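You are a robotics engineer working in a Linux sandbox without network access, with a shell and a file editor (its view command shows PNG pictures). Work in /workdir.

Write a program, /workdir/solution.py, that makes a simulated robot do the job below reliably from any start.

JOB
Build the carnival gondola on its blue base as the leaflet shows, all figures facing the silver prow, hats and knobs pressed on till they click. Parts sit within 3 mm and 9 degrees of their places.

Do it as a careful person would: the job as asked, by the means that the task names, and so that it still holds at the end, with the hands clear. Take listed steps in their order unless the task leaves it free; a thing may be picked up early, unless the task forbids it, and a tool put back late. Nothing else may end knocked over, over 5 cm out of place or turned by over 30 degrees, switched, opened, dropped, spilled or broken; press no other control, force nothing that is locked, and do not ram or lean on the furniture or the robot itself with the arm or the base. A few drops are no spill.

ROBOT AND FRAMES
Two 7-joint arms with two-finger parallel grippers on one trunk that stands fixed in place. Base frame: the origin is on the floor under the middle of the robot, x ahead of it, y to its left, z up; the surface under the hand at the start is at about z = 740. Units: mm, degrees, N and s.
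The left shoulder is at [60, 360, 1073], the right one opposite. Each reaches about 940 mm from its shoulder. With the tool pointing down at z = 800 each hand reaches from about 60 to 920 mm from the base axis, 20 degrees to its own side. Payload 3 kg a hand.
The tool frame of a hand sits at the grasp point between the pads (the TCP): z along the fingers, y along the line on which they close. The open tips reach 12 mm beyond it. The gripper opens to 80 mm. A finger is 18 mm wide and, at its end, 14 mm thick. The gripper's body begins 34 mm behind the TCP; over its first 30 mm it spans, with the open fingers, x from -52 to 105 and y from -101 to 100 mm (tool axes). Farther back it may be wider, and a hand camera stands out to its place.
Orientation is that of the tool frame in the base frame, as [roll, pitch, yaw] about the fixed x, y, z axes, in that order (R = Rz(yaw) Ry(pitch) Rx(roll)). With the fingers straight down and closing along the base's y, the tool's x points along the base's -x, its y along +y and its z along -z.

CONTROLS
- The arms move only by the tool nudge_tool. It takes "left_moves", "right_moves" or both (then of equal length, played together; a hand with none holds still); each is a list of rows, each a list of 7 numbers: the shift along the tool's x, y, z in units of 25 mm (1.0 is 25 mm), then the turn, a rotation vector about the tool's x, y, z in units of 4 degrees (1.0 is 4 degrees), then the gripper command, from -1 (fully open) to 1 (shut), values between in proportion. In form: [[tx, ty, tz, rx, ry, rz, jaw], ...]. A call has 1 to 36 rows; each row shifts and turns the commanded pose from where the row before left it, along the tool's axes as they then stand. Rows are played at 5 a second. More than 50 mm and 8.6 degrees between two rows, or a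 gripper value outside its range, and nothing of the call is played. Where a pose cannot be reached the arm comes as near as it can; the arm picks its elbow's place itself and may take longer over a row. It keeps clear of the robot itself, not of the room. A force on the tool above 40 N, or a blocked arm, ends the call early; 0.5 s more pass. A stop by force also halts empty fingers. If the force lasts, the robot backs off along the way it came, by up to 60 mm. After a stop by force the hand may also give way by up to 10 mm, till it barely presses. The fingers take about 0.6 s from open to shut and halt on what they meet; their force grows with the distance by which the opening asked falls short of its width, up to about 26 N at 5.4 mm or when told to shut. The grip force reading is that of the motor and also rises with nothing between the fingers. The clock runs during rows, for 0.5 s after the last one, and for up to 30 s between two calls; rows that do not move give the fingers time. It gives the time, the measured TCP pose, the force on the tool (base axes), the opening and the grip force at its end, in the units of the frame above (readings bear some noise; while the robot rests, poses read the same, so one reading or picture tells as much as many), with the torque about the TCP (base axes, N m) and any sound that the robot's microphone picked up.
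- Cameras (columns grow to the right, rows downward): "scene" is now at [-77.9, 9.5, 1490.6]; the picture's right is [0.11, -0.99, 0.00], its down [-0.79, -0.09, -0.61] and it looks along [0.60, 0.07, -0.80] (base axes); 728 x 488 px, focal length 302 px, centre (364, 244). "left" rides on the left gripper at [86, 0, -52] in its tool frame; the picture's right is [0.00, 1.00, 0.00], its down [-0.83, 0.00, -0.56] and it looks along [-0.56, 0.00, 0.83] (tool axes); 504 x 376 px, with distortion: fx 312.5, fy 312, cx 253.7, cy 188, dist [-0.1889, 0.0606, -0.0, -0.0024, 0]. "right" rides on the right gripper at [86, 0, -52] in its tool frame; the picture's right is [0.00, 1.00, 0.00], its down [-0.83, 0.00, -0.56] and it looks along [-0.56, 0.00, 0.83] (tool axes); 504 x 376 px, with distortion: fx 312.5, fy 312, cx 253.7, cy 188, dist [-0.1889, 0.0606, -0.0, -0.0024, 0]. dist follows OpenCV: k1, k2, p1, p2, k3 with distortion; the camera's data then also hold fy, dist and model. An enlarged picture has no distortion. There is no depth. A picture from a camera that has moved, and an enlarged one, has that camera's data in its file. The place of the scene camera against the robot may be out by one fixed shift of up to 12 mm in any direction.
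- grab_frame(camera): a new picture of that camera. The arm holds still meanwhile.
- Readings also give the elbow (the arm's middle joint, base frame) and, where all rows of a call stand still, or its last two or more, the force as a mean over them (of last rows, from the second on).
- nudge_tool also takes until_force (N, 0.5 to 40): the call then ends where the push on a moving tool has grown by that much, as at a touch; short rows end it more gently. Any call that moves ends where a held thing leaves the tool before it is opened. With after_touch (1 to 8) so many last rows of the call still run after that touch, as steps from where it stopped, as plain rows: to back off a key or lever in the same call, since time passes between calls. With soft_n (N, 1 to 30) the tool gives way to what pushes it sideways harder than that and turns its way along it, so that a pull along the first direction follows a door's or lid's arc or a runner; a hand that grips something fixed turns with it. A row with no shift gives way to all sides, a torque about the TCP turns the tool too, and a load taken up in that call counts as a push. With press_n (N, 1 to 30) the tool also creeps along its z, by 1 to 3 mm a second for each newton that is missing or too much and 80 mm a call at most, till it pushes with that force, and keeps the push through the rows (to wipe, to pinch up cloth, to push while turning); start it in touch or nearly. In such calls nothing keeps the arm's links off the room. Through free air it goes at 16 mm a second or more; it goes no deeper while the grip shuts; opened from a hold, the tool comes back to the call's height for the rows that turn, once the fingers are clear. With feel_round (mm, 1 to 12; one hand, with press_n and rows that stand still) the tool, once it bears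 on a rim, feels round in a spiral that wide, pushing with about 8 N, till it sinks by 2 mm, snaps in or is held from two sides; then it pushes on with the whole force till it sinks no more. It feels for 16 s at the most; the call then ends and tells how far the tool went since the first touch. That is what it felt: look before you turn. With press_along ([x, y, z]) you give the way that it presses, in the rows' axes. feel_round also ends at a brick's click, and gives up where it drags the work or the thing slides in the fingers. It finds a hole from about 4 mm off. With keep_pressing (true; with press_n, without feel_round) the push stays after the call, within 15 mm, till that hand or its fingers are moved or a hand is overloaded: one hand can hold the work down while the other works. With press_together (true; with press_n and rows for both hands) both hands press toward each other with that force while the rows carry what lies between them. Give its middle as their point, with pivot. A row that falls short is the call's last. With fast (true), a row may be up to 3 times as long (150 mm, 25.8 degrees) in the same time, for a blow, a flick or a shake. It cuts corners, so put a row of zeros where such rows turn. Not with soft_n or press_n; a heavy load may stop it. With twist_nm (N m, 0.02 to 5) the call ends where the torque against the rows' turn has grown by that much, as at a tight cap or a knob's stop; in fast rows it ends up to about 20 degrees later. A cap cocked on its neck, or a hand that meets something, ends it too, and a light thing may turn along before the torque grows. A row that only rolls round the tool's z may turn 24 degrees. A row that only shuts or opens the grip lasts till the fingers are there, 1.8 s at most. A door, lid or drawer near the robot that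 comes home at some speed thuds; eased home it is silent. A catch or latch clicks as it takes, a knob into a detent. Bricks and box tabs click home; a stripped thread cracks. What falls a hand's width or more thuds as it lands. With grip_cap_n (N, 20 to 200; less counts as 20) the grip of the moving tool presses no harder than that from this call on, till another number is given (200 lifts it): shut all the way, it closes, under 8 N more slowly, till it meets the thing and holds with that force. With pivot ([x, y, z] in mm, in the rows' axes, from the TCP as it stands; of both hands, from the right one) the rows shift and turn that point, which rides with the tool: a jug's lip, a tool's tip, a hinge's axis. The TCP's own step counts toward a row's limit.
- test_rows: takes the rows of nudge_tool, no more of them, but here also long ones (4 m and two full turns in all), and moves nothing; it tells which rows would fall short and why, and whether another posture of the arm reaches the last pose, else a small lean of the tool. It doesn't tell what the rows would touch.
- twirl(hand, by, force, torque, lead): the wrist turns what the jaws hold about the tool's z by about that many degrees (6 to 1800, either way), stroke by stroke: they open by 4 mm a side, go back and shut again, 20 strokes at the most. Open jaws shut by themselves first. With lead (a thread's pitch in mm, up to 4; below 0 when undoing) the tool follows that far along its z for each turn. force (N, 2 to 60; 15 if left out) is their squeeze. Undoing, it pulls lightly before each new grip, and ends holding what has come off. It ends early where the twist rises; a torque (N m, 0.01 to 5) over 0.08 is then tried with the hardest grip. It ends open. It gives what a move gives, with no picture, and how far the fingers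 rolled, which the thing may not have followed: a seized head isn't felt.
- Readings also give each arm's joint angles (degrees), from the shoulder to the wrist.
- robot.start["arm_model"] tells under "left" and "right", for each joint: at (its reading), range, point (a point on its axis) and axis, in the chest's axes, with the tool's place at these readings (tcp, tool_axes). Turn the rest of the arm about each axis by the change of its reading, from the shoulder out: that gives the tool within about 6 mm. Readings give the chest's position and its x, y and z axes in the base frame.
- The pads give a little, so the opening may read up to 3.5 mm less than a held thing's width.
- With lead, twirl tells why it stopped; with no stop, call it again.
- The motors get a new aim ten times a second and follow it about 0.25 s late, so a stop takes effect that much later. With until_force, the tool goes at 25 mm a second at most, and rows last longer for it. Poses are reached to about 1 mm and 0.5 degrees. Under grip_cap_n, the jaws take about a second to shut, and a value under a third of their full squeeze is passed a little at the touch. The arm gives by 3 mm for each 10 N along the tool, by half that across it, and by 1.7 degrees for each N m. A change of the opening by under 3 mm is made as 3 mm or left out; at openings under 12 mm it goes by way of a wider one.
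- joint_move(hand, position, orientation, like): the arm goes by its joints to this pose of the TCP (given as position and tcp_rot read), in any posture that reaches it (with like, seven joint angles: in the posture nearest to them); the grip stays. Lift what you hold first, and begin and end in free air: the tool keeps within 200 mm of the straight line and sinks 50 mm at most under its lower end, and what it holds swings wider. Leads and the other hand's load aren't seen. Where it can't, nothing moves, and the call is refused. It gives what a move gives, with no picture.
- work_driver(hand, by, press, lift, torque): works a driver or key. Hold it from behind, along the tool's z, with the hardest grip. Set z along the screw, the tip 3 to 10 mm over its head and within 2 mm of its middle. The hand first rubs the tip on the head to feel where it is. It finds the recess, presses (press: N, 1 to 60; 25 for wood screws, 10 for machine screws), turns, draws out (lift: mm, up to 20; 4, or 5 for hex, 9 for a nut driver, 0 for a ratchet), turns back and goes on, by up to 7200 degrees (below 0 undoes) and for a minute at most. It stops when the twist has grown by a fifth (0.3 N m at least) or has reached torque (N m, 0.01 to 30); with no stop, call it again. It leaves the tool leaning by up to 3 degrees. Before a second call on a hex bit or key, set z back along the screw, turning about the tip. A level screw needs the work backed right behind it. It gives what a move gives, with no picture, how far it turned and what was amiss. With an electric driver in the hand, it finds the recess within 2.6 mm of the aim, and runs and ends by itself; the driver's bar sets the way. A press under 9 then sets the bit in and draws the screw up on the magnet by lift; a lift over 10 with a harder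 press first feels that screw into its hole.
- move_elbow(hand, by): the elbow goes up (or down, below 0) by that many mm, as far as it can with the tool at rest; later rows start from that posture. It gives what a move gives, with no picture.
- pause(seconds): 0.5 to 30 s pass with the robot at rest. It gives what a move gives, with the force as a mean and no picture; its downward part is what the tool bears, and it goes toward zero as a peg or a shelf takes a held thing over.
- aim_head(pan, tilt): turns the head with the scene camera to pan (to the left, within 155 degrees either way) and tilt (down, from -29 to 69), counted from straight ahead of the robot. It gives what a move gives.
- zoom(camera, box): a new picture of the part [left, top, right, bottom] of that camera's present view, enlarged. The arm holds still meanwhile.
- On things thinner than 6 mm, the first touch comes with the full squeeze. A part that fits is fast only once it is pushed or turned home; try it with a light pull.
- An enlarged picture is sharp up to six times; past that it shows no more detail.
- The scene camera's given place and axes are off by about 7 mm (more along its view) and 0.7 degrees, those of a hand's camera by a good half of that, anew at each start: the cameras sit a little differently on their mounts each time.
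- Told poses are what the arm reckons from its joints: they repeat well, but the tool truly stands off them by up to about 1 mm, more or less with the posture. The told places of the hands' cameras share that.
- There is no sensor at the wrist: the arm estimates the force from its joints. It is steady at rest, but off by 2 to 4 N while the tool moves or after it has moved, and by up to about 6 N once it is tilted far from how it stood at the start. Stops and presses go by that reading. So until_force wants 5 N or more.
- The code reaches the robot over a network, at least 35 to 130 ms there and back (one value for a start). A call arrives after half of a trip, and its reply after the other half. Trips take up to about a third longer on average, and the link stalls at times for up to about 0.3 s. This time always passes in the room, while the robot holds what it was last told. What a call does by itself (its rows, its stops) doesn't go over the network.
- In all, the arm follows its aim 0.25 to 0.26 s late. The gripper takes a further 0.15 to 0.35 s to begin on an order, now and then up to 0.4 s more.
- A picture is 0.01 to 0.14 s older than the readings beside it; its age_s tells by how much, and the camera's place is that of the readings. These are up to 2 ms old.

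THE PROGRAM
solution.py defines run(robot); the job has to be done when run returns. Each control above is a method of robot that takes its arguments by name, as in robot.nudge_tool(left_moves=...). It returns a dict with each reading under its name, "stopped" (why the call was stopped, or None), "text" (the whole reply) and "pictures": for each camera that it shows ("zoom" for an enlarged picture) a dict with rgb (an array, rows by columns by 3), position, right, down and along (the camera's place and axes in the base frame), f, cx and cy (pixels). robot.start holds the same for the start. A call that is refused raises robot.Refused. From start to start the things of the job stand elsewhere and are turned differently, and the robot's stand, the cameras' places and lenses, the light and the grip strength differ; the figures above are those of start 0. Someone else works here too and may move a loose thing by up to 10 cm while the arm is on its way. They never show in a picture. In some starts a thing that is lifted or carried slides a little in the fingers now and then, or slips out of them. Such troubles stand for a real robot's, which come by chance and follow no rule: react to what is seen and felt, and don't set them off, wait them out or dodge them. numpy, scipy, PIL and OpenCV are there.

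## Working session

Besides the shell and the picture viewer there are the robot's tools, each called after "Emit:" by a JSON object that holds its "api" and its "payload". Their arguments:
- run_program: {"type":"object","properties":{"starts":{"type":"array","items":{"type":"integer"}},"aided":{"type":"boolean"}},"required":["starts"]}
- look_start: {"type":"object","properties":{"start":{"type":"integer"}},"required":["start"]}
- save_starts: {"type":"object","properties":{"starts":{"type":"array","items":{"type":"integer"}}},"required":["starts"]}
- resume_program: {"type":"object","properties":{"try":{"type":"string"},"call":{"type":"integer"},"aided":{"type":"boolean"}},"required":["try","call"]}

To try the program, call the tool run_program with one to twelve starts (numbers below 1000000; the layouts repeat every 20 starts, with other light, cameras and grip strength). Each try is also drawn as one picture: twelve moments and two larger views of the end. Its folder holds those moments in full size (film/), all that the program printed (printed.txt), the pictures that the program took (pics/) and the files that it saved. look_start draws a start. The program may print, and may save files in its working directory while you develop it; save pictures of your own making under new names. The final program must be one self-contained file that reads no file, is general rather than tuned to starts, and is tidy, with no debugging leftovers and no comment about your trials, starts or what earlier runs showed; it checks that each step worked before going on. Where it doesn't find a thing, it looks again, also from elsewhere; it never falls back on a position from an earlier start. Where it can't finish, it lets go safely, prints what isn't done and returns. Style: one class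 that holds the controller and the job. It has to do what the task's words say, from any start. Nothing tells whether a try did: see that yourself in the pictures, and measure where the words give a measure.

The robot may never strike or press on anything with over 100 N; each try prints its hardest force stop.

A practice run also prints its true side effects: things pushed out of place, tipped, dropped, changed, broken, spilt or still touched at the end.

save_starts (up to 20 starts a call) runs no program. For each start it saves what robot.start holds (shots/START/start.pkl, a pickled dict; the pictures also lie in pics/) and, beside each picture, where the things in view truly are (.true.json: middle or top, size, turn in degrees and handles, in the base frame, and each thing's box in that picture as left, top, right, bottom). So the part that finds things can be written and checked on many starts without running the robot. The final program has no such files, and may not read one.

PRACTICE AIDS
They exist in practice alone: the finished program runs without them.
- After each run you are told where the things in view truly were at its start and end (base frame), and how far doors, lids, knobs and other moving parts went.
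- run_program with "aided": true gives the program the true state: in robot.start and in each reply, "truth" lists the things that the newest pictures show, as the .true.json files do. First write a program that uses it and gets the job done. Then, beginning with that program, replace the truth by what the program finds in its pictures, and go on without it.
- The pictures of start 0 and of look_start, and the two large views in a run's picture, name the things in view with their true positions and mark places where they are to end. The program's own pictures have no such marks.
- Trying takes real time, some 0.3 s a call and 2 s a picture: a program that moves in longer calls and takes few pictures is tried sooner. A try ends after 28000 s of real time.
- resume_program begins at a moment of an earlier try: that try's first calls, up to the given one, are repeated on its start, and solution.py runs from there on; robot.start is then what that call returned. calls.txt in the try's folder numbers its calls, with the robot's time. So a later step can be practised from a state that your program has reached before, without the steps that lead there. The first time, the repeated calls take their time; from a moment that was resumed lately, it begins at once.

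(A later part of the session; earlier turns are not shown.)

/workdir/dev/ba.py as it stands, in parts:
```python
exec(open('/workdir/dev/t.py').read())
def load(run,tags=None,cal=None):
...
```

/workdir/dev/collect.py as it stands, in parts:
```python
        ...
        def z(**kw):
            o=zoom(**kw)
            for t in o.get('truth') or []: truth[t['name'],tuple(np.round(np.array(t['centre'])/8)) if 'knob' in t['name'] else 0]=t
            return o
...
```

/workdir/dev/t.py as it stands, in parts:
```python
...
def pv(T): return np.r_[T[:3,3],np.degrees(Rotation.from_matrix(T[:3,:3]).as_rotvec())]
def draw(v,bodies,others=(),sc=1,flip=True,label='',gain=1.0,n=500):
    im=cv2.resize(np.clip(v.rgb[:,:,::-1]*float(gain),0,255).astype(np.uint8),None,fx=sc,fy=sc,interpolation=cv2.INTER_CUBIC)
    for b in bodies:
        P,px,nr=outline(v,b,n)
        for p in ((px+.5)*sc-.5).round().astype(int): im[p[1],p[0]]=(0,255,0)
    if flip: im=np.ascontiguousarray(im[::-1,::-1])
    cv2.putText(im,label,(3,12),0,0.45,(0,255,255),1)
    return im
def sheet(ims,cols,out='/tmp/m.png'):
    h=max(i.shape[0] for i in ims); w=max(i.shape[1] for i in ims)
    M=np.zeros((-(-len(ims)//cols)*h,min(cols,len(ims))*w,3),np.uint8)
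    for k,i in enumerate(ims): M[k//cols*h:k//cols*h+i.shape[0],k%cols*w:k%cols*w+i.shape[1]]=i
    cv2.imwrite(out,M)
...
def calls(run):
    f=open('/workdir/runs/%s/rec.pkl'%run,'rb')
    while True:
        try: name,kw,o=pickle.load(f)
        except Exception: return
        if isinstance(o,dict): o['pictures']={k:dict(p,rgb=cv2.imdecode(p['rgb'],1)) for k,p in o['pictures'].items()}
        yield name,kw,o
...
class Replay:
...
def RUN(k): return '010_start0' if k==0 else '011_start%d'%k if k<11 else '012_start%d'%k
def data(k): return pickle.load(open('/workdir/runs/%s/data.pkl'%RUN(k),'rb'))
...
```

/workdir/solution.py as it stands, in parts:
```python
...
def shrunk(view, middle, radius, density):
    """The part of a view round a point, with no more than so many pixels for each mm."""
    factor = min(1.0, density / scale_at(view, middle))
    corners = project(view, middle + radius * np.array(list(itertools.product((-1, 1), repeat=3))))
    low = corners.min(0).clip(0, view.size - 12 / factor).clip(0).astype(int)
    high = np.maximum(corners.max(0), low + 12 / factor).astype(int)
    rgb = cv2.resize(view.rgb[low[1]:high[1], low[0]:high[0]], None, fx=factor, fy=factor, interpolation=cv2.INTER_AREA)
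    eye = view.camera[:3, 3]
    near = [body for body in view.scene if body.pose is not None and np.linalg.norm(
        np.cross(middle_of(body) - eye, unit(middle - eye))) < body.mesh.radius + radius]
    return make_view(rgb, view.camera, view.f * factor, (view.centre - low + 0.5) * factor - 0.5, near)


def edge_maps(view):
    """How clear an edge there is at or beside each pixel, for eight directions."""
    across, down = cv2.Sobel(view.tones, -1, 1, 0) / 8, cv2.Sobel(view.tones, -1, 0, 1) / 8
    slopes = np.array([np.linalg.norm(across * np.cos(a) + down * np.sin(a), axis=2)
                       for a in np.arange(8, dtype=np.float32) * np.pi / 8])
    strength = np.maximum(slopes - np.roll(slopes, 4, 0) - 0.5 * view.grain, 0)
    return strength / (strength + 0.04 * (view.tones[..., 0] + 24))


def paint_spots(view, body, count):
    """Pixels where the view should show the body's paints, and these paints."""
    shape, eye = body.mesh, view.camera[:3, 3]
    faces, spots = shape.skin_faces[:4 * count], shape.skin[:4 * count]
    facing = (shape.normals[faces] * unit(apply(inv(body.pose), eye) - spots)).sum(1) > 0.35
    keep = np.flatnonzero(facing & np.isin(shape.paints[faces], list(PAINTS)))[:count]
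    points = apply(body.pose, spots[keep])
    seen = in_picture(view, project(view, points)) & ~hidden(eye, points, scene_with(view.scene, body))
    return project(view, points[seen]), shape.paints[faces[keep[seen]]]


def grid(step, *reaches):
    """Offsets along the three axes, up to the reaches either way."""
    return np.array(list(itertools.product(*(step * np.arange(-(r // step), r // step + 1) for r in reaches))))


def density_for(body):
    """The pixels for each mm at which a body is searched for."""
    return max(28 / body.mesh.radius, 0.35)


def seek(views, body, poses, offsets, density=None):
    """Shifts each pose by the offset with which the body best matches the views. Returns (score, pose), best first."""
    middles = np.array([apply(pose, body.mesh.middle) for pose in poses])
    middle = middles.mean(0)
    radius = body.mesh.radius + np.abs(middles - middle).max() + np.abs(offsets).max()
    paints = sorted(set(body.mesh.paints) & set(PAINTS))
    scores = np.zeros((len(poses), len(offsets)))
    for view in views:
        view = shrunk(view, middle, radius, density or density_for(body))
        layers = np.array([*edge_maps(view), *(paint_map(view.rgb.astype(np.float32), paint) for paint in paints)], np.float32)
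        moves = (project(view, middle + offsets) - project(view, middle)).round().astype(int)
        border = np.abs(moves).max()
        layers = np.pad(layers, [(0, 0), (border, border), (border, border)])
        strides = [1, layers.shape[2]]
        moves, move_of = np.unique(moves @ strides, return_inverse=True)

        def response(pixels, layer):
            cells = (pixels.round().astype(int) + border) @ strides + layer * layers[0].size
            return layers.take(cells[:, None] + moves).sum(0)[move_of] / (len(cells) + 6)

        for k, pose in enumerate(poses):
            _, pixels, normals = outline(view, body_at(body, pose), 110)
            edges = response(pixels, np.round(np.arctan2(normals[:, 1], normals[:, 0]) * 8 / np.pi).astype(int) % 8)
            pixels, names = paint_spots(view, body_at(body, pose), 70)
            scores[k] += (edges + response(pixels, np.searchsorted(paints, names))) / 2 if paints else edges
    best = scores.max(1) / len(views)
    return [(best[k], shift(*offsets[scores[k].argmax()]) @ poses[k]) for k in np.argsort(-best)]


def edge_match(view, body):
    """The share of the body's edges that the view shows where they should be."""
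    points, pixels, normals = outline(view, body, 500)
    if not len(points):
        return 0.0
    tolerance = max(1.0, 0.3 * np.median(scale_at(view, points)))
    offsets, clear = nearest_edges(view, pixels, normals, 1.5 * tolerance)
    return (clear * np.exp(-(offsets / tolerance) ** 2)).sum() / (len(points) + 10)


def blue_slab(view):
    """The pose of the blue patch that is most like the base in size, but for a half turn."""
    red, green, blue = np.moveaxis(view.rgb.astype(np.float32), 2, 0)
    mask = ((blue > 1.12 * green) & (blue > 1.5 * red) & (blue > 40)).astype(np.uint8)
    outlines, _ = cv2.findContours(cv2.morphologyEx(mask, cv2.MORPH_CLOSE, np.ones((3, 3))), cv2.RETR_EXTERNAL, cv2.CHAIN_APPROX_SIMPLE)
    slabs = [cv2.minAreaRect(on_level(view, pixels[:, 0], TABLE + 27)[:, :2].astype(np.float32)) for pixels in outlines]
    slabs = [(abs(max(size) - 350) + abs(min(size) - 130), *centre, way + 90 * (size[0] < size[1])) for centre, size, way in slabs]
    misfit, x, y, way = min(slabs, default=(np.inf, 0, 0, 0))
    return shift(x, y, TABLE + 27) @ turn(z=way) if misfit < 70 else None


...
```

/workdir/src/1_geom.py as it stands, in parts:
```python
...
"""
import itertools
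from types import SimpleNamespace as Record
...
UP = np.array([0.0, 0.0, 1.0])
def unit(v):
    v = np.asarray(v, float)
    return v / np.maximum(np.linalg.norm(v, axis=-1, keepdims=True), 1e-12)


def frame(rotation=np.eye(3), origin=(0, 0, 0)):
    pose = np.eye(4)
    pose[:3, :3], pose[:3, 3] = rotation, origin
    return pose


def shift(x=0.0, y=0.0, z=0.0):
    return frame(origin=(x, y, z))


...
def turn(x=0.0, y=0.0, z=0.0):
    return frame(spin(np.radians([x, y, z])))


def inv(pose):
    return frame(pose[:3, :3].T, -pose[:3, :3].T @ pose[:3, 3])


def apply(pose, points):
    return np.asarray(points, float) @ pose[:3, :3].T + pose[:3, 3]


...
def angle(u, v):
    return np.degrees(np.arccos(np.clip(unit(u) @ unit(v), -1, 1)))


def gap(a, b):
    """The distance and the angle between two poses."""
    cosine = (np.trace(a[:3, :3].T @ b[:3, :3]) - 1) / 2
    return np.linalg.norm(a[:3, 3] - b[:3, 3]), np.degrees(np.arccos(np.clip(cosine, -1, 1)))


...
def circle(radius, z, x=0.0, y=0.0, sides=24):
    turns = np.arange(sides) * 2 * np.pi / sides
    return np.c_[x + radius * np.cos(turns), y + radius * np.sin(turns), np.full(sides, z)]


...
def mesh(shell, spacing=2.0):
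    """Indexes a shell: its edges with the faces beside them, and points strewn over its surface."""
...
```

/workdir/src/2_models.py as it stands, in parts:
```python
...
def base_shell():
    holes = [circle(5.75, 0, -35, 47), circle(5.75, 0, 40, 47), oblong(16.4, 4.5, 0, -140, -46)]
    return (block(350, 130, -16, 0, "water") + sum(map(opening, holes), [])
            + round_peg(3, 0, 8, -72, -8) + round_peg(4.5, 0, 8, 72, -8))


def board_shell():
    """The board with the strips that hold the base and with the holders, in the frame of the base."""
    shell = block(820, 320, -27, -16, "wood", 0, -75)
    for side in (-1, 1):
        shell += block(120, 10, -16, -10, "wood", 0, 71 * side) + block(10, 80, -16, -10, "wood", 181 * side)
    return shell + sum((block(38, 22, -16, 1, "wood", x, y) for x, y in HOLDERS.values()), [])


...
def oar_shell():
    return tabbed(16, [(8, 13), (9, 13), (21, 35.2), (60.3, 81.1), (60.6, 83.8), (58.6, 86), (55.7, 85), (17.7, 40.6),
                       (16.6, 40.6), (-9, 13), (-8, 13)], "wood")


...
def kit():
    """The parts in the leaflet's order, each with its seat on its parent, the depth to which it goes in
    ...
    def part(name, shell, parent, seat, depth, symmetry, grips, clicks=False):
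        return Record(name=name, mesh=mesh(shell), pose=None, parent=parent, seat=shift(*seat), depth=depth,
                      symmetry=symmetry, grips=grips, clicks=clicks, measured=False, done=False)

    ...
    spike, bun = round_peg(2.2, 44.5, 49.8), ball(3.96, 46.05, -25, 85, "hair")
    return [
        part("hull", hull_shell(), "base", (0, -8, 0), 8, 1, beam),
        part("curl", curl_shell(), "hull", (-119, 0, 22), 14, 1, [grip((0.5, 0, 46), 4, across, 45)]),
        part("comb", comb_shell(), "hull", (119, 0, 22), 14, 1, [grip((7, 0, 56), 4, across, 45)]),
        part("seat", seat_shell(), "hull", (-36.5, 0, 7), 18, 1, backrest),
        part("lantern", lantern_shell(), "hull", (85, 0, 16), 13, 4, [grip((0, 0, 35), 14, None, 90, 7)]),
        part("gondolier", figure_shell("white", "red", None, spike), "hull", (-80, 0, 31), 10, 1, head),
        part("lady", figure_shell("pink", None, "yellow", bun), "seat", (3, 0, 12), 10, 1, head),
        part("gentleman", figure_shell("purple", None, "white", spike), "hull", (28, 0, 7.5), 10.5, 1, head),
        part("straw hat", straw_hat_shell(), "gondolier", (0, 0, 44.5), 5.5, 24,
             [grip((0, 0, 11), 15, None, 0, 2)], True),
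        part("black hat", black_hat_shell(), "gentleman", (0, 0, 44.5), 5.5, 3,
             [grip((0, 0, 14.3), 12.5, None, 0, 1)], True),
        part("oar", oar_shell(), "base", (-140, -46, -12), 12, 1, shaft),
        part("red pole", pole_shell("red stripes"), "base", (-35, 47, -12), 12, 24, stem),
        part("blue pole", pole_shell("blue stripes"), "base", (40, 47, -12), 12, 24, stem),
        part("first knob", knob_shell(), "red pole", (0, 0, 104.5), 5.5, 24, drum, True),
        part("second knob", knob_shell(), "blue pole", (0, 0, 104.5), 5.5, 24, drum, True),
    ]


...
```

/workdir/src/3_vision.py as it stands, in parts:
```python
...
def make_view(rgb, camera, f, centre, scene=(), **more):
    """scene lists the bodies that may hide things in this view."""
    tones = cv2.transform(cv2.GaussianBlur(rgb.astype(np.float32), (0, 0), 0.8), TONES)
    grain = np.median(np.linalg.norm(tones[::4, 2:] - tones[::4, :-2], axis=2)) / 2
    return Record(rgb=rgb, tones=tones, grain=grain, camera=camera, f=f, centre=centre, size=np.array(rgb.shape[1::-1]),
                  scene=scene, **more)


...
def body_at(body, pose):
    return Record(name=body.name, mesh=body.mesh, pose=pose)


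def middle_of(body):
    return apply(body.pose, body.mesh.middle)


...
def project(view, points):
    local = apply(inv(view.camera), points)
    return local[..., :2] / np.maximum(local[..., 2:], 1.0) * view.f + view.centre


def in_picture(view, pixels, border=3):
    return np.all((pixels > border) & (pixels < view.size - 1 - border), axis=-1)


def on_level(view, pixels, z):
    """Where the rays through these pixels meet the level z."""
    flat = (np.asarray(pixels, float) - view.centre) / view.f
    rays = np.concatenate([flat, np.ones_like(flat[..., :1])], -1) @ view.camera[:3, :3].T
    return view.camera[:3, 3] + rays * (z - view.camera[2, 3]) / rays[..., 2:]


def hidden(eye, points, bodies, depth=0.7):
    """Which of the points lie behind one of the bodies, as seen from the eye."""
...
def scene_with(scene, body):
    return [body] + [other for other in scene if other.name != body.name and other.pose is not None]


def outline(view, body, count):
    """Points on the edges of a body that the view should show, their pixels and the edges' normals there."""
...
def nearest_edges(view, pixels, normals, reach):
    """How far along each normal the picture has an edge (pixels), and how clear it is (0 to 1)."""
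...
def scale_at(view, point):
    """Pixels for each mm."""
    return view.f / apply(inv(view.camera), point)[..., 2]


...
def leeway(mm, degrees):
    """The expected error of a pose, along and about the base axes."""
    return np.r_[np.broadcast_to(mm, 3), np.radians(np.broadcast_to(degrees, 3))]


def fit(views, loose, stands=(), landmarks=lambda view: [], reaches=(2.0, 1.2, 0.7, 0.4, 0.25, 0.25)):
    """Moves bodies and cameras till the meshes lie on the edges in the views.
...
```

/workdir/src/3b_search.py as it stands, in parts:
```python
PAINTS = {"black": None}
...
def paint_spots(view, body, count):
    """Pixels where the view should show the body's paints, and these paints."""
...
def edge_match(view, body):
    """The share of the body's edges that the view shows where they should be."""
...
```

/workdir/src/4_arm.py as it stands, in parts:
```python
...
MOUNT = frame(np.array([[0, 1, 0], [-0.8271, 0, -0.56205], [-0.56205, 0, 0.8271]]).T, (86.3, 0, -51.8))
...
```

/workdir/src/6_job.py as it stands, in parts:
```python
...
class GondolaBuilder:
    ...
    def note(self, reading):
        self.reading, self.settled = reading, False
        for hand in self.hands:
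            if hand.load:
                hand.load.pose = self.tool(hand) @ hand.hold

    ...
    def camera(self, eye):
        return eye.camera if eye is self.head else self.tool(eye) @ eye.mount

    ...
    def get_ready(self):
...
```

View /tmp/m.png

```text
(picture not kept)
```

View /tmp/s.png

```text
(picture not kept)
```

```bash
cd /workdir && cat >> dev/t.py <<'E'
TN={'gondola hull':'hull','red seat':'seat','pink lady figure':'lady','purple gentleman figure':'gentleman','striped gondolier figure':'gondolier','silver prow comb':'comb','gold stern curl':'curl','wooden oar':'oar','little lantern':'lantern','red striped pole':'red pole','blue striped pole':'blue pole','straw hat':'straw hat','black hat':'black hat','gold knob':'first knob'}
def mkview(d,scene=()): return make_view(d['rgb'],d['camera'],d['f'],d['centre'],scene,tools=d['tools'])
E
cat > /tmp/a.py <<'E'
exec(open('/workdir/dev/t.py').read())
P={p.name:p for p in kit()}
board=Record(name='board',mesh=mesh(board_shell(),8)); base=Record(name='base',mesh=mesh(base_shell(),8))
PAINTS.update({k:None for p in list(P.values())+[base] for k in p.mesh.paints})
S={}
def add(key,v,b,gain,n=400):
    px,names=paint_spots(v,b,n); px=px.round().astype(int)
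    for nm in set(names): S.setdefault((str(nm),key),[]).append(v.rgb[px[names==nm,1],px[names==nm,0]]*gain)
def med(v,b):
    px,names=paint_spots(v,b,2000); px=px.round().astype(int); return np.median(v.rgb[px[:,1],px[:,0]],0)
for k in range(20):
    if k in(2,13): continue
    D=data(k); board.pose=base.pose=D['base']; sv=mkview(D['survey'],[board,base])
    px=project(sv,apply(base.pose,[[x,y,-27] for x in range(-500,-200,10) for y in range(100,220,10)])).astype(int); px=px[in_picture(sv,px)]
    Z=[c[2]['pictures']['zoom']['rgb'] for c,_ in zip((c for c in calls(RUN(k)) if c[0]=='zoom'),range(15))]
    print(k,'wood',med(sv,board),'water',med(sv,base),'table',np.median(sv.rgb[px[:,1],px[:,0]],0),'means',Z[0].mean((0,1)).round(),Z[7].mean((0,1)).round(),Z[14].mean((0,1)).round())
    add('board',sv,board,1); add('base',sv,base,1)
    for t,vs,_ in D['close']:
        if t['name'] not in TN or t['tilt']>5: continue
        b=P[TN[t['name']]]; b.pose=shift(*t['centre'])@turn(z=t['yaw'])@shift(*-b.mesh.middle)
        vs=[mkview(v,[board,base]) for v in vs]
        fit(vs,[(b,leeway(2,2))],[([v],leeway(.4,.08)) for v in vs])
        if min(edge_match(v,b) for v in vs)>.4:
            for v in vs: add(b.name,v,b,1)
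            add(b.name,sv,b,1)
for key in sorted(S):
    a=np.vstack(S[key]).astype(np.float32); h=cv2.cvtColor(a[None],cv2.COLOR_RGB2HSV)[0]; h[:,0]=(h[:,0]+190)%360-190
    print('%-28s'%' / '.join(key),len(a),'H',np.percentile(h[:,0],[10,50,90]).round(),'S',np.percentile(h[:,1],[10,50,90]),'V',np.percentile(h[:,2],[10,50,90]).round())
E
python /tmp/a.py
```

```text
0 wood [122.  100.   74.5] water [ 40. 106. 150.] table [136. 140. 141.] means [113. 111. 105.] [106. 113. 118.] [ 90.  97. 103.]
1 wood [133. 110.  80.] water [ 45. 112. 153.] table [146. 149. 146.] means [122. 117. 108.] [116. 125. 126.] [105. 116. 120.]
3 wood [118.  94.  66.] water [ 40.  97. 129.] table [137. 137. 131.] means [111. 106.  95.] [ 95. 105. 109.] [81. 94. 97.]
4 wood [134. 118.  91.] water [ 46. 119. 169.] table [154. 170. 177.] means [125. 129. 123.] [147. 163. 170.] [102. 114. 118.]
5 wood [116.  90.  65.] water [ 39.  94. 129.] table [138. 132. 130.] means [113. 104.  96.] [ 94.  99. 102.] [ 99. 105. 109.]
6 wood [105.  89.  65.] water [ 34.  92. 128.] table [124. 132. 131.] means [104. 106. 100.] [ 93. 101. 106.] [104. 118. 124.]
7 wood [113.  95.  71.] water [ 37. 100. 141.] table [130. 137. 138.] means [111. 112. 107.] [103. 110. 115.] [ 93. 100. 103.]
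8 wood [129. 108.  82.] water [ 44. 113. 159.] table [150. 156. 158.] means [128. 128. 123.] [128. 134. 136.] [105. 112. 113.]
9 wood [120. 100.  72.] water [ 41. 106. 146.] table [136. 140. 138.] means [111. 109. 100.] [106. 118. 120.] [102. 111. 114.]
10 wood [121. 100.  75.] water [ 43.  104.5 148. ] table [137. 141. 145.] means [108. 103.  96.] [111. 121. 126.] [101. 107. 108.]
11 wood [121.  99.  75.] water [ 39. 102. 146.] table [137.5 141.  145. ] means [110. 109. 105.] [ 95. 107. 114.] [ 94. 107. 114.]
12 wood [143. 121.  90.] water [ 48. 124. 171.] table [158. 167. 165.] means [137. 139. 131.] [108. 115. 123.] [ 83.  94. 100.]
14 wood [124.  101.   75.5] water [ 43. 105. 147.] table [143. 146. 148.] means [114. 108. 101.] [112. 125. 134.] [ 92. 103. 111.]
15 wood [105.  88.  65.] water [ 34.  92. 128.] table [125.  130.  129.5] means [106. 107.  99.] [114. 117. 116.] [75. 90. 97.]
16 wood [139. 114.  86.] water [ 45. 116. 161.] table [149.  153.  152.5] means [135. 131. 124.] [122. 131. 136.] [117. 131. 139.]
17 wood [119. 101.  77.] water [ 40. 104. 148.] table [134. 139. 141.] means [115. 115. 111.] [114. 123. 129.] [ 98. 105. 108.]
18 wood [134. 109.  78.] water [ 47. 113. 152.] table [146. 147. 143.] means [121. 115. 103.] [129. 138. 137.] [114. 130. 133.]
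19 wood [108.  84.  58.] water [ 35.  86. 114.] table [125. 121. 114.] means [107.  99.  88.] [91. 97. 95.] [ 97. 103. 104.]
black / black hat            6981 H [-140.  -60.   33.] S [0.04 0.1  0.29] V [21. 33. 60.]
black / gentleman            57 H [-120.   29.   64.] S [0.04 0.1  0.28] V [ 18.  44. 141.]
black / gondolier            99 H [-20.  30.  39.] S [0.06 0.28 0.47] V [ 19.  54. 147.]
black / hull                 14488 H [-140.   -4.   40.] S [0.03 0.12 0.66] V [ 18.  44. 102.]
black / lady                 47 H [ 0. 30. 45.] S [0.05 0.16 0.71] V [ 22.  31. 115.]
gold / curl                  6761 H [34. 36. 42.] S [0.64 0.84 0.91] V [ 92. 119. 143.]
gold / first knob            202 H [34. 36. 41.] S [0.44 0.79 0.91] V [ 78. 108. 137.]
gold / lantern               6225 H [33. 39. 46.] S [0.53 0.72 0.9 ] V [ 89. 118. 164.]
gold / seat                  1843 H [32. 42. 47.] S [0.45 0.68 0.78] V [113. 146. 238.]
hair / gentleman             1632 H [12. 22. 30.] S [0.24 0.37 0.49] V [33. 48. 73.]
hair / gondolier             1378 H [18. 24. 31.] S [0.22 0.38 0.49] V [34. 46. 84.]
hair / lady                  2254 H [ 9. 21. 29.] S [0.22 0.35 0.49] V [34. 48. 79.]
hole / base                  36 H [-157. -153. -150.] S [0.37 0.74 0.92] V [ 42.  62. 131.]
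hole / hull                  282 H [-150. -108.   20.] S [0.   0.17 1.  ] V [ 1.  7. 46.]
pink / lady                  7427 H [-21. -15.  -5.] S [0.51 0.61 0.65] V [ 80. 114. 148.]
purple / gentleman           7523 H [-96. -86. -54.] S [0.37 0.55 0.62] V [ 43.  69. 101.]
red / gondolier              1914 H [ 0.  8. 37.] S [0.08 0.26 0.77] V [ 77. 114. 169.]
red / hull                   2812 H [-6. -3.  0.] S [0.51 0.62 0.71] V [ 52.  86. 116.]
red / seat                   10105 H [-5. -2.  3.] S [0.59 0.73 0.79] V [ 64.  93. 129.]
red / straw hat              642 H [ 5. 11. 31.] S [0.53 0.77 0.87] V [ 61.  86. 119.]
red stripes / red pole       13257 H [-1.  8. 60.] S [0.05 0.26 0.8 ] V [ 88. 118. 156.]
silver / comb                11196 H [13. 33. 44.] S [0.04 0.29 0.42] V [ 82. 106. 132.]
skin / gentleman             2870 H [18. 29. 36.] S [0.14 0.29 0.44] V [ 40. 114. 175.]
skin / gondolier             2799 H [20. 30. 36.] S [0.22 0.31 0.44] V [ 39. 117. 176.]
skin / lady                  2664 H [16. 29. 44.] S [0.24 0.35 0.78] V [ 39. 105. 168.]
straw / straw hat            6790 H [38. 42. 47.] S [0.4  0.45 0.54] V [ 99. 147. 187.]
trim / hull                  316 H [34. 39. 43.] S [0.32 0.47 0.63] V [ 46.  96. 145.]
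water / base                 7048 H [-158. -156. -154.] S [0.55 0.71 0.75] V [ 95. 145. 170.]
white / gentleman            558 H [-25.  30.  60.] S [0.03 0.11 0.24] V [100. 131. 172.]
white / gondolier            4607 H [ 0. 28. 45.] S [0.05 0.17 0.68] V [ 77. 108. 151.]
white / red pole             1089 H [-158.   31.   70.] S [0.02 0.07 0.39] V [ 91. 143. 192.]
wood / base                  40 H [-156.   34.   39.] S [0.3  0.38 0.57] V [ 96. 114. 156.]
wood / board                 5643 H [27. 33. 37.] S [0.31 0.39 0.48] V [ 80. 123. 153.]
wood / gentleman             400 H [31. 33. 36.] S [0.37 0.5  0.56] V [ 81. 119. 155.]
wood / gondolier             349 H [31. 34. 37.] S [0.31 0.42 0.49] V [ 92. 127. 166.]
wood / hull                  209 H [15. 27. 35.] S [0.35 0.46 0.6 ] V [ 58. 105. 156.]
wood / oar                   8424 H [30. 33. 35.] S [0.5  0.62 0.71] V [ 75. 108. 139.]
wood / red pole              399 H [31. 35. 39.] S [0.28 0.42 0.5 ] V [ 91. 120. 158.]
wood / seat                  469 H [18. 26. 33.] S [0.38 0.51 0.64] V [ 66.  95. 140.]
yellow / lady                696 H [33. 44. 47.] S [0.42 0.75 0.84] V [ 98. 134. 170.]
```

```bash
cd /workdir && sed -i 's/"pink", None, "yellow"/"pink", None, "gold"/; s/(16.6, 40.6), (-9, 13), (-8, 13)\], "wood")/(16.6, 40.6), (-9, 13), (-8, 13)], "oak")/' src/2_models.py && cat > src/3b_search.py <<'E'
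# ------------------------------------------------------------------------------------------ search

# The least and the most hue (degrees), saturation and value that each paint shows.
PAINTS = {
    "black": ((-180, 0.00, 0), (180, 0.30, 58)), "white": ((-180, 0.00, 80), (180, 0.22, 255)),
    "gold": ((32, 0.62, 60), (50, 1.00, 255)), "silver": ((-180, 0.00, 70), (180, 0.42, 255)),
    "red": ((-6, 0.55, 35), (10, 1.00, 255)), "blue": ((-145, 0.55, 35), (-125, 1.00, 255)),
    "pink": ((-26, 0.48, 50), (-10, 0.75, 255)), "purple": ((-105, 0.38, 25), (-70, 0.85, 255)),
    "skin": ((20, 0.22, 90), (38, 0.45, 255)), "hair": ((0, 0.20, 20), (32, 0.55, 68)),
    "straw": ((39, 0.36, 90), (52, 0.58, 255)), "oak": ((28, 0.53, 50), (37, 0.75, 255)),
    "water": ((-164, 0.45, 50), (-148, 0.90, 255)),
}
STRIPES = {"red stripes": "red", "blue stripes": "blue"}


def paint_map(rgb, paint):
    """How well each pixel goes with a paint, from 0 to 1."""
    if paint in STRIPES:
        return np.maximum(paint_map(rgb, STRIPES[paint]), 0.7 * paint_map(rgb, "white"))
    colours = cv2.cvtColor(rgb.astype(np.float32), cv2.COLOR_RGB2HSV)
    colours[..., 0] = (colours[..., 0] + 180) % 360 - 180
    off = (colours - colours.clip(*np.float32(PAINTS[paint]))) / np.float32([6, 0.09, 18])
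    return np.exp(-(off ** 2).sum(-1))


def paints_of(body):
    return sorted(set(body.mesh.paints) & {*PAINTS, *STRIPES})


def paint_spots(view, body, count):
    """Pixels where the view should show the body's paints, and these paints."""
    shape, eye = body.mesh, view.camera[:3, 3]
    faces, spots = shape.skin_faces[:4 * count], shape.skin[:4 * count]
    facing = (shape.normals[faces] * unit(apply(inv(body.pose), eye) - spots)).sum(1) > 0.35
    keep = np.flatnonzero(facing & np.isin(shape.paints[faces], [*PAINTS, *STRIPES]))[:count]
    points = apply(body.pose, spots[keep])
    seen = in_picture(view, project(view, points)) & ~hidden(eye, points, scene_with(view.scene, body), 0.2)
    return project(view, points[seen]), shape.paints[faces[keep[seen]]]


def shrunk(view, middle, radius, density):
    """The part of a view round a point, with no more than so many pixels for each mm."""
    factor = min(1.0, density / scale_at(view, middle))
    corners = project(view, middle + radius * np.array(list(itertools.product((-1, 1), repeat=3))))
    low = corners.min(0).clip(0, view.size - 12 / factor).clip(0).astype(int)
    high = np.maximum(corners.max(0), low + 12 / factor).astype(int)
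    rgb = cv2.resize(view.rgb[low[1]:high[1], low[0]:high[0]], None, fx=factor, fy=factor, interpolation=cv2.INTER_AREA)
    eye = view.camera[:3, 3]
    near = [body for body in view.scene if body.pose is not None and np.linalg.norm(
        np.cross(middle_of(body) - eye, unit(middle - eye))) < body.mesh.radius + radius]
    return make_view(rgb, view.camera, view.f * factor, (view.centre - low + 0.5) * factor - 0.5, near)


def edge_maps(view):
    """How clear an edge there is at or beside each pixel, for eight directions."""
    across, down = cv2.Sobel(view.tones, -1, 1, 0) / 8, cv2.Sobel(view.tones, -1, 0, 1) / 8
    slopes = np.array([np.linalg.norm(across * np.cos(a) + down * np.sin(a), axis=2)
                       for a in np.arange(8, dtype=np.float32) * np.pi / 8])
    strength = np.maximum(slopes - np.roll(slopes, 4, 0) - 0.5 * view.grain, 0)
    return strength / (strength + 0.04 * (view.tones[..., 0] + 24))


def grid(step, *reaches):
    """Offsets along the three axes, up to the reaches either way."""
    steps = [step * np.arange(-(reach // step), reach // step + 1) for reach in reaches]
    return np.stack(np.meshgrid(*steps), -1).reshape(-1, 3)


def density_for(body):
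    """The pixels for each mm at which a body is searched for."""
    return max(20 / body.mesh.radius, 0.4)


def seek(views, body, poses, offsets, density):
    """Shifts each pose by the offset with which the body best matches the views. Returns (score, pose), best first."""
    middles = np.array([apply(pose, body.mesh.middle) for pose in poses])
    middle = middles.mean(0)
    radius = body.mesh.radius + np.abs(middles - middle).max() + np.abs(offsets).max()
    paints = paints_of(body)
    scores = np.zeros((len(poses), len(offsets)), np.float32)
    for view in views:
        view = shrunk(view, middle, radius, density)
        layers = np.array([*edge_maps(view), *(paint_map(view.rgb, paint) for paint in paints)], np.float32)
        moves = (project(view, middle + offsets) - project(view, middle)).round().astype(int)
        border = np.abs(moves).max()
        layers = np.pad(layers, [(0, 0), (border, border), (border, border)])
        strides = [1, layers.shape[2]]
        moves, move_of = np.unique(moves @ strides, return_inverse=True)

        def response(pixels, layer):
            cells = (pixels.round().astype(int) + border) @ strides + layer * layers[0].size
            return layers.take(cells[:, None] + moves).sum(0) / (len(cells) + 6)

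        for k, pose in enumerate(poses):
            _, pixels, normals = outline(view, body_at(body, pose), 110)
            edges = response(pixels, np.round(np.arctan2(normals[:, 1], normals[:, 0]) * 8 / np.pi).astype(int) % 8)
            pixels, names = paint_spots(view, body_at(body, pose), 70)
            scores[k] += np.sqrt(edges * response(pixels, 8 + np.searchsorted(paints, names)))[move_of]
    best = scores.max(1) / len(views)
    return [(best[k], shift(*offsets[scores[k].argmax()]) @ poses[k]) for k in np.argsort(-best)]


def edge_match(view, body):
    """The share of the body's edges that the view shows where they should be."""
    points, pixels, normals = outline(view, body, 500)
    if not len(points):
        return 0.0
    tolerance = max(1.0, 0.3 * np.median(scale_at(view, points)))
    offsets, clear = nearest_edges(view, pixels, normals, 1.5 * tolerance)
    return (clear * np.exp(-(offsets / tolerance) ** 2)).sum() / (len(points) + 10)


def paint_match(view, body):
    pixels, names = paint_spots(view, body, 200)
    colours = view.rgb[tuple(pixels.round().astype(int).T[::-1])]
    return sum(paint_map(colours[None, names == paint], paint).sum() for paint in set(names)) / (len(names) + 4)


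def likeness(views, body):
    """How well the views show a body where it is thought to be, from 0 to 1."""
    return np.mean([edge_match(view, body) * paint_match(view, body) ** 0.4 for view in views])


def distinct(directions, degrees, symmetry):
    """Thins out directions in the frame of a part that looks the same after so many turns about z."""
    turns = np.array([turn(z=360 * k / symmetry)[:3, :3] for k in range(symmetry)])
    kept, taken = [], np.zeros((0, 3))
    for direction in directions:
        if np.all(taken @ direction < np.cos(np.radians(degrees))):
            kept.append(direction)
            taken = np.r_[taken, turns @ direction]
    return kept


def resting_sides(part):
    """The directions in a part that can point down while it lies on a table."""
    hull, weight = ConvexHull(part.mesh.corners), part.mesh.skin.mean(0)
    normals, heights = hull.equations[:, :3], -hull.equations @ np.r_[weight, 1]
    feet = np.c_[weight + normals * heights[:, None], np.ones(len(heights))]
    stable = np.flatnonzero((feet @ hull.equations.T).max(1) < 0.05)
    return distinct([-UP, *normals[stable[np.argsort(heights[stable])]]], 50, part.symmetry)


def all_sides(part):
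    levels, turns = np.linspace(-1, 1, 600), 2.4 * np.arange(600)
    rims = np.sqrt(1 - levels ** 2)
    return distinct(np.c_[rims * np.cos(turns), rims * np.sin(turns), levels], 21, part.symmetry)


def attitudes(part, middle, sides, step):
    """Poses about a middle with each of the sides down, in steps of so many degrees about the vertical."""
    poses = []
    for side in sides:
        laid = frame(Rotation.align_vectors([-UP], [side])[0].as_matrix()) @ shift(*-part.mesh.middle)
        ways = np.arange(0, 360 / part.symmetry if abs(side[2]) > 0.999 else 360, step)
        poses += [shift(*middle) @ turn(z=way) @ laid for way in ways]
    return poses


def spins(part, pose):
    """The poses in which a part looks the same."""
    return [pose @ turn(z=360 * k / part.symmetry) for k in range(part.symmetry)]


def offset_from(part, pose, goal):
    """How far a part's pose is from a goal, in mm at its middle and in degrees."""
    middle = shift(*part.mesh.middle * ([1, 1, 1] if part.symmetry == 1 else UP))
    mm, degrees = min((gap(same @ middle, goal @ middle) for same in spins(part, pose)), key=lambda pair: pair[1])
    return mm, angle(pose[:3, 2], goal[:3, 2]) if part.symmetry == ROUND else degrees


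def best_fit(views, part, poses, count):
    """Fits the first few poses that differ. Returns the best likeness with its pose."""
    tried, fitted = [], []
    reach = 2.5 / density_for(part)
    for pose in poses:
        if len(tried) < count and all(np.any(np.greater(offset_from(part, pose, other), (5, 22))) for other in tried):
            tried.append(pose)
            guess, own = body_at(part, pose), [copy.copy(view) for view in views]
            stands = [([view], STAND) for view in own if len(own) > 1]
            fit(own, [(guess, leeway(4, 12))], stands, reaches=np.geomspace(reach, 0.25, 9))
            fitted.append((likeness(own, guess), guess.pose))
    return max(fitted, key=lambda pair: pair[0])


def recognise(views, part, reach):
    """The likeness and the pose of a part that is within reach of where it is thought to be, however it lies."""
    density, middle = density_for(part), middle_of(part)
    offsets = grid(1.2 / density, reach, reach, reach)
    best = (0.0, part.pose)
    for sides, step in ((resting_sides, 12), (all_sides, 20)):
        found = seek(views, part, [part.pose] + attitudes(part, middle, sides(part), step), offsets, density)
        best = max(best, best_fit(views, part, [pose for _, pose in found], 5), key=lambda pair: pair[0])
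        if best[0] > CLEARLY:
            break
    return best


def silhouette(view, body):
    mask = np.zeros(view.size[::-1], np.uint8)
    for triangle in project(view, apply(body.pose, body.mesh.corners))[body.mesh.faces].clip(-1e4, 1e4):
        cv2.fillConvexPoly(mask, triangle.round().astype(np.int32), 1)
    return mask


def sightings(view, part, free, count):
    """The pixels, among the free ones, round which the view has most of a part's paints and of edges."""
    names, amounts = np.unique(part.mesh.paints[part.mesh.skin_faces], return_counts=True)
    blur = 0.3 * part.mesh.radius * view.density

    def share(layer):
        return cv2.GaussianBlur(layer * free, (0, 0), blur)

    signs = share(view.busy)
    for name, amount in zip(names, amounts / amounts.sum()):
        if name in paints_of(part):
            signs *= (0.01 + share(paint_map(view.rgb, STRIPES.get(name, name)))) ** amount
    pixels = []
    for _ in range(count):
        pixels.append(cv2.minMaxLoc(signs)[3])
        cv2.circle(signs, pixels[-1], int(3.5 * blur), 0, -1)
    return pixels


def blue_slab(view):
    """The pose of the blue patch that is most like the base in size, but for a half turn."""
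    mask = cv2.morphologyEx(np.uint8(paint_map(view.rgb, "water") > 0.4), cv2.MORPH_CLOSE, np.ones((3, 3)))
    slabs = [cv2.minAreaRect(on_level(view, pixels[:, 0], TABLE + 27)[:, :2].astype(np.float32))
             for pixels in cv2.findContours(mask, cv2.RETR_EXTERNAL, cv2.CHAIN_APPROX_SIMPLE)[0]]
    slabs = [(abs(max(size) - 350) + abs(min(size) - 130), *centre, way + 90 * (size[0] < size[1]))
             for centre, size, way in slabs]
    misfit, x, y, way = min(slabs, default=(np.inf, 0, 0, 0))
    return shift(x, y, TABLE + 27) @ turn(z=way) if misfit < 70 else None


TABLE = 740.0
STAND = leeway(0.4, 0.08)
CLEARLY, FAINTLY = 0.55, 0.35
ROUND = 24

E
sed -i 's/^import itertools/import copy\nimport itertools/' src/1_geom.py
cat > /tmp/a.py <<'E'
exec(open('/workdir/dev/t.py').read())
import builtins
for k in range(20):
    r=Replay(RUN(k)); j=GondolaBuilder(r); out=[]
    print=lambda *a: out.extend(np.round(x,2) for x in a if not isinstance(x,str))
    j.travel=lambda *a:None
    it=r.it
    def skip():
        for c in it:
            if c[0]=='joint_move' or (c[0]=='nudge_tool' and np.abs(np.array(list(c[1].values())[0])[:,:6]).max()>1e-6): j.note(c[2]); continue
            yield c
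    r.it=skip()
    try: j.get_ready()
    except End as e: builtins.print(e)
    builtins.print(k,*out,*[pv(inv(MOUNT)@h.mount)[:3] for h in j.hands])
E
python /tmp/a.py
```

```text
0 0.63 0.7 [532.19  29.52 766.88] [0.87 0.87] [-2.57  0.57 -8.77] [ 0.15 -4.59  5.14]
1 0.71 0.68 [ 583.59 -118.75  766.74] [0.84 0.83] [-6.24 -1.33  1.15] [ 0.77 -2.71 -8.87]
2 0.68 0.68 [533.02 -19.64 767.05] [0.88 0.87] [-0.97 -3.38 10.47] [ 2.9   0.88 -4.6 ]
3 0.63 0.7 [532.71  29.64 767.03] [0.85 0.86] [ 4.29  1.28 -9.66] [1.01 0.64 1.14]
4 0.67 0.72 [633.87 -19.91 767.53] [0.86 0.88] [4.31 2.65 1.03] [-3.71  0.96  3.46]
5 0.69 0.67 [533.56  30.63 767.5 ] [0.85 0.87] [ 0.79 -2.97 -1.82] [ 0.38  1.66 -4.12]
6 0.66 0.65 [533.18 -19.94 767.19] [0.87 0.86] [-0.21 -0.3  -3.89] [ 0.08  2.96 -1.8 ]
7 0.7 0.72 [533.15 -19.21 766.9 ] [0.87 0.87] [-2.26 -1.46 -0.51] [ 4.8  -5.86  0.68]
8 0.66 0.7 [533.99 -19.77 767.21] [0.86 0.86] [-0.22  1.19 -4.84] [-0.01  0.19  1.7 ]
9 0.65 0.72 [583.01 -20.4  765.5 ] [0.58 0.5 ] [ 1.75  0.68 -8.56] [-1.83 -0.01 -0.73]
10 0.72 0.68 [683.68 -69.62 766.35] [0.88 0.86] [-1.57 -2.96  0.41] [-6.07  0.84  0.77]
11 0.69 0.67 [532.93  80.19 766.76] [0.87 0.87] [ 0.28 -2.09 -1.32] [ 2.16  1.07 -3.89]
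12 0.68 0.71 [533.56 -19.12 767.24] [0.86 0.86] [0.69 0.23 7.01] [ 3.77 -1.22 -2.06]
13 0.66 0.7 [533.52 -19.96 766.76] [0.87 0.86] [ 1.76 -1.29  5.76] [-0.86  0.07 -1.15]
14 0.71 0.71 [633.43 -69.81 767.03] [0.87 0.88] [-1.93 -1.09 -1.33] [3.25 1.49 2.53]
15 0.72 0.72 [533.51 -19.94 767.04] [0.89 0.88] [ 0.37 -0.53  8.44] [ 1.65 -1.89  4.13]
16 0.71 0.73 [534.43 -70.06 767.44] [0.88 0.87] [ 0.   -1.36  2.72] [-2.57 -2.72 -3.13]
17 0.64 0.7 [532.44 -20.95 766.94] [0.84 0.87] [-0.76  3.5  -4.96] [ 1.51  1.06 -0.55]
18 0.66 0.69 [633.48 -20.3  767.03] [0.87 0.88] [ 2.62  2.12 -0.66] [3.32 4.12 1.58]
19 0.67 0.72 [533.72 -19.68 767.18] [0.87 0.87] [ 2.58 -0.17 -1.88] [-0.86  2.    6.33]
```

```bash
cd /workdir && cat >> dev/t.py <<'E'
def ready(k,V=None):
    """builder after get_ready, replayed from the collection run"""
    r=Replay(RUN(k)); j=GondolaBuilder(r); j.travel=lambda *a,**kw:None; it=r.it
    def skip():
        for c in it:
            if c[0]=='joint_move' or (c[0]=='nudge_tool' and np.abs(np.array(list(c[1].values())[0])[:,:6]).max()>1e-6): j.note(c[2]); continue
            yield c
    r.it=skip(); pic=j.picture
    if V is not None: j.picture=lambda *a:(V.append(pic(*a)),V[-1])[1]
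    j.get_ready(); return j
E
cat > /tmp/a.py <<'E'
exec(open('/workdir/dev/t.py').read())
V=[]; j=ready(9,V); print(pv(j.base.pose))
sheet([draw(V[i],[j.base,j.board],sc=1.4) for i in (7,14)],2)
# cache corrected data
import io,contextlib
for k in range(20):
    with contextlib.redirect_stdout(io.StringIO()): j=ready(k)
    D=data(k); D['base']=j.base.pose; D['survey']['camera']=D['leaf']['camera']=j.head.camera
    for t,vs,_ in D['close']:
        for v in vs:
            h=min(j.hands,key=lambda h:gap(v['tools'][h.name]@MOUNT,v['camera'])[0]); v['camera']=v['tools'][h.name]@h.mount
    D['close']=[c for c in D['close'] if c[0]['name'] in TN]; D['mounts']=[h.mount for h in j.hands]
    pickle.dump(D,open('/workdir/runs/%s/data.pkl'%RUN(k),'wb'))
E
python /tmp/a.py
```

```text
calib 0.6470449439041026
calib 0.7210154755118747
base [583.01 -20.4  765.5 ] [np.float64(0.5829474385425719), np.float64(0.50370348638132)]
[583.01 -20.4  765.5    0.     0.   -89.99]
```

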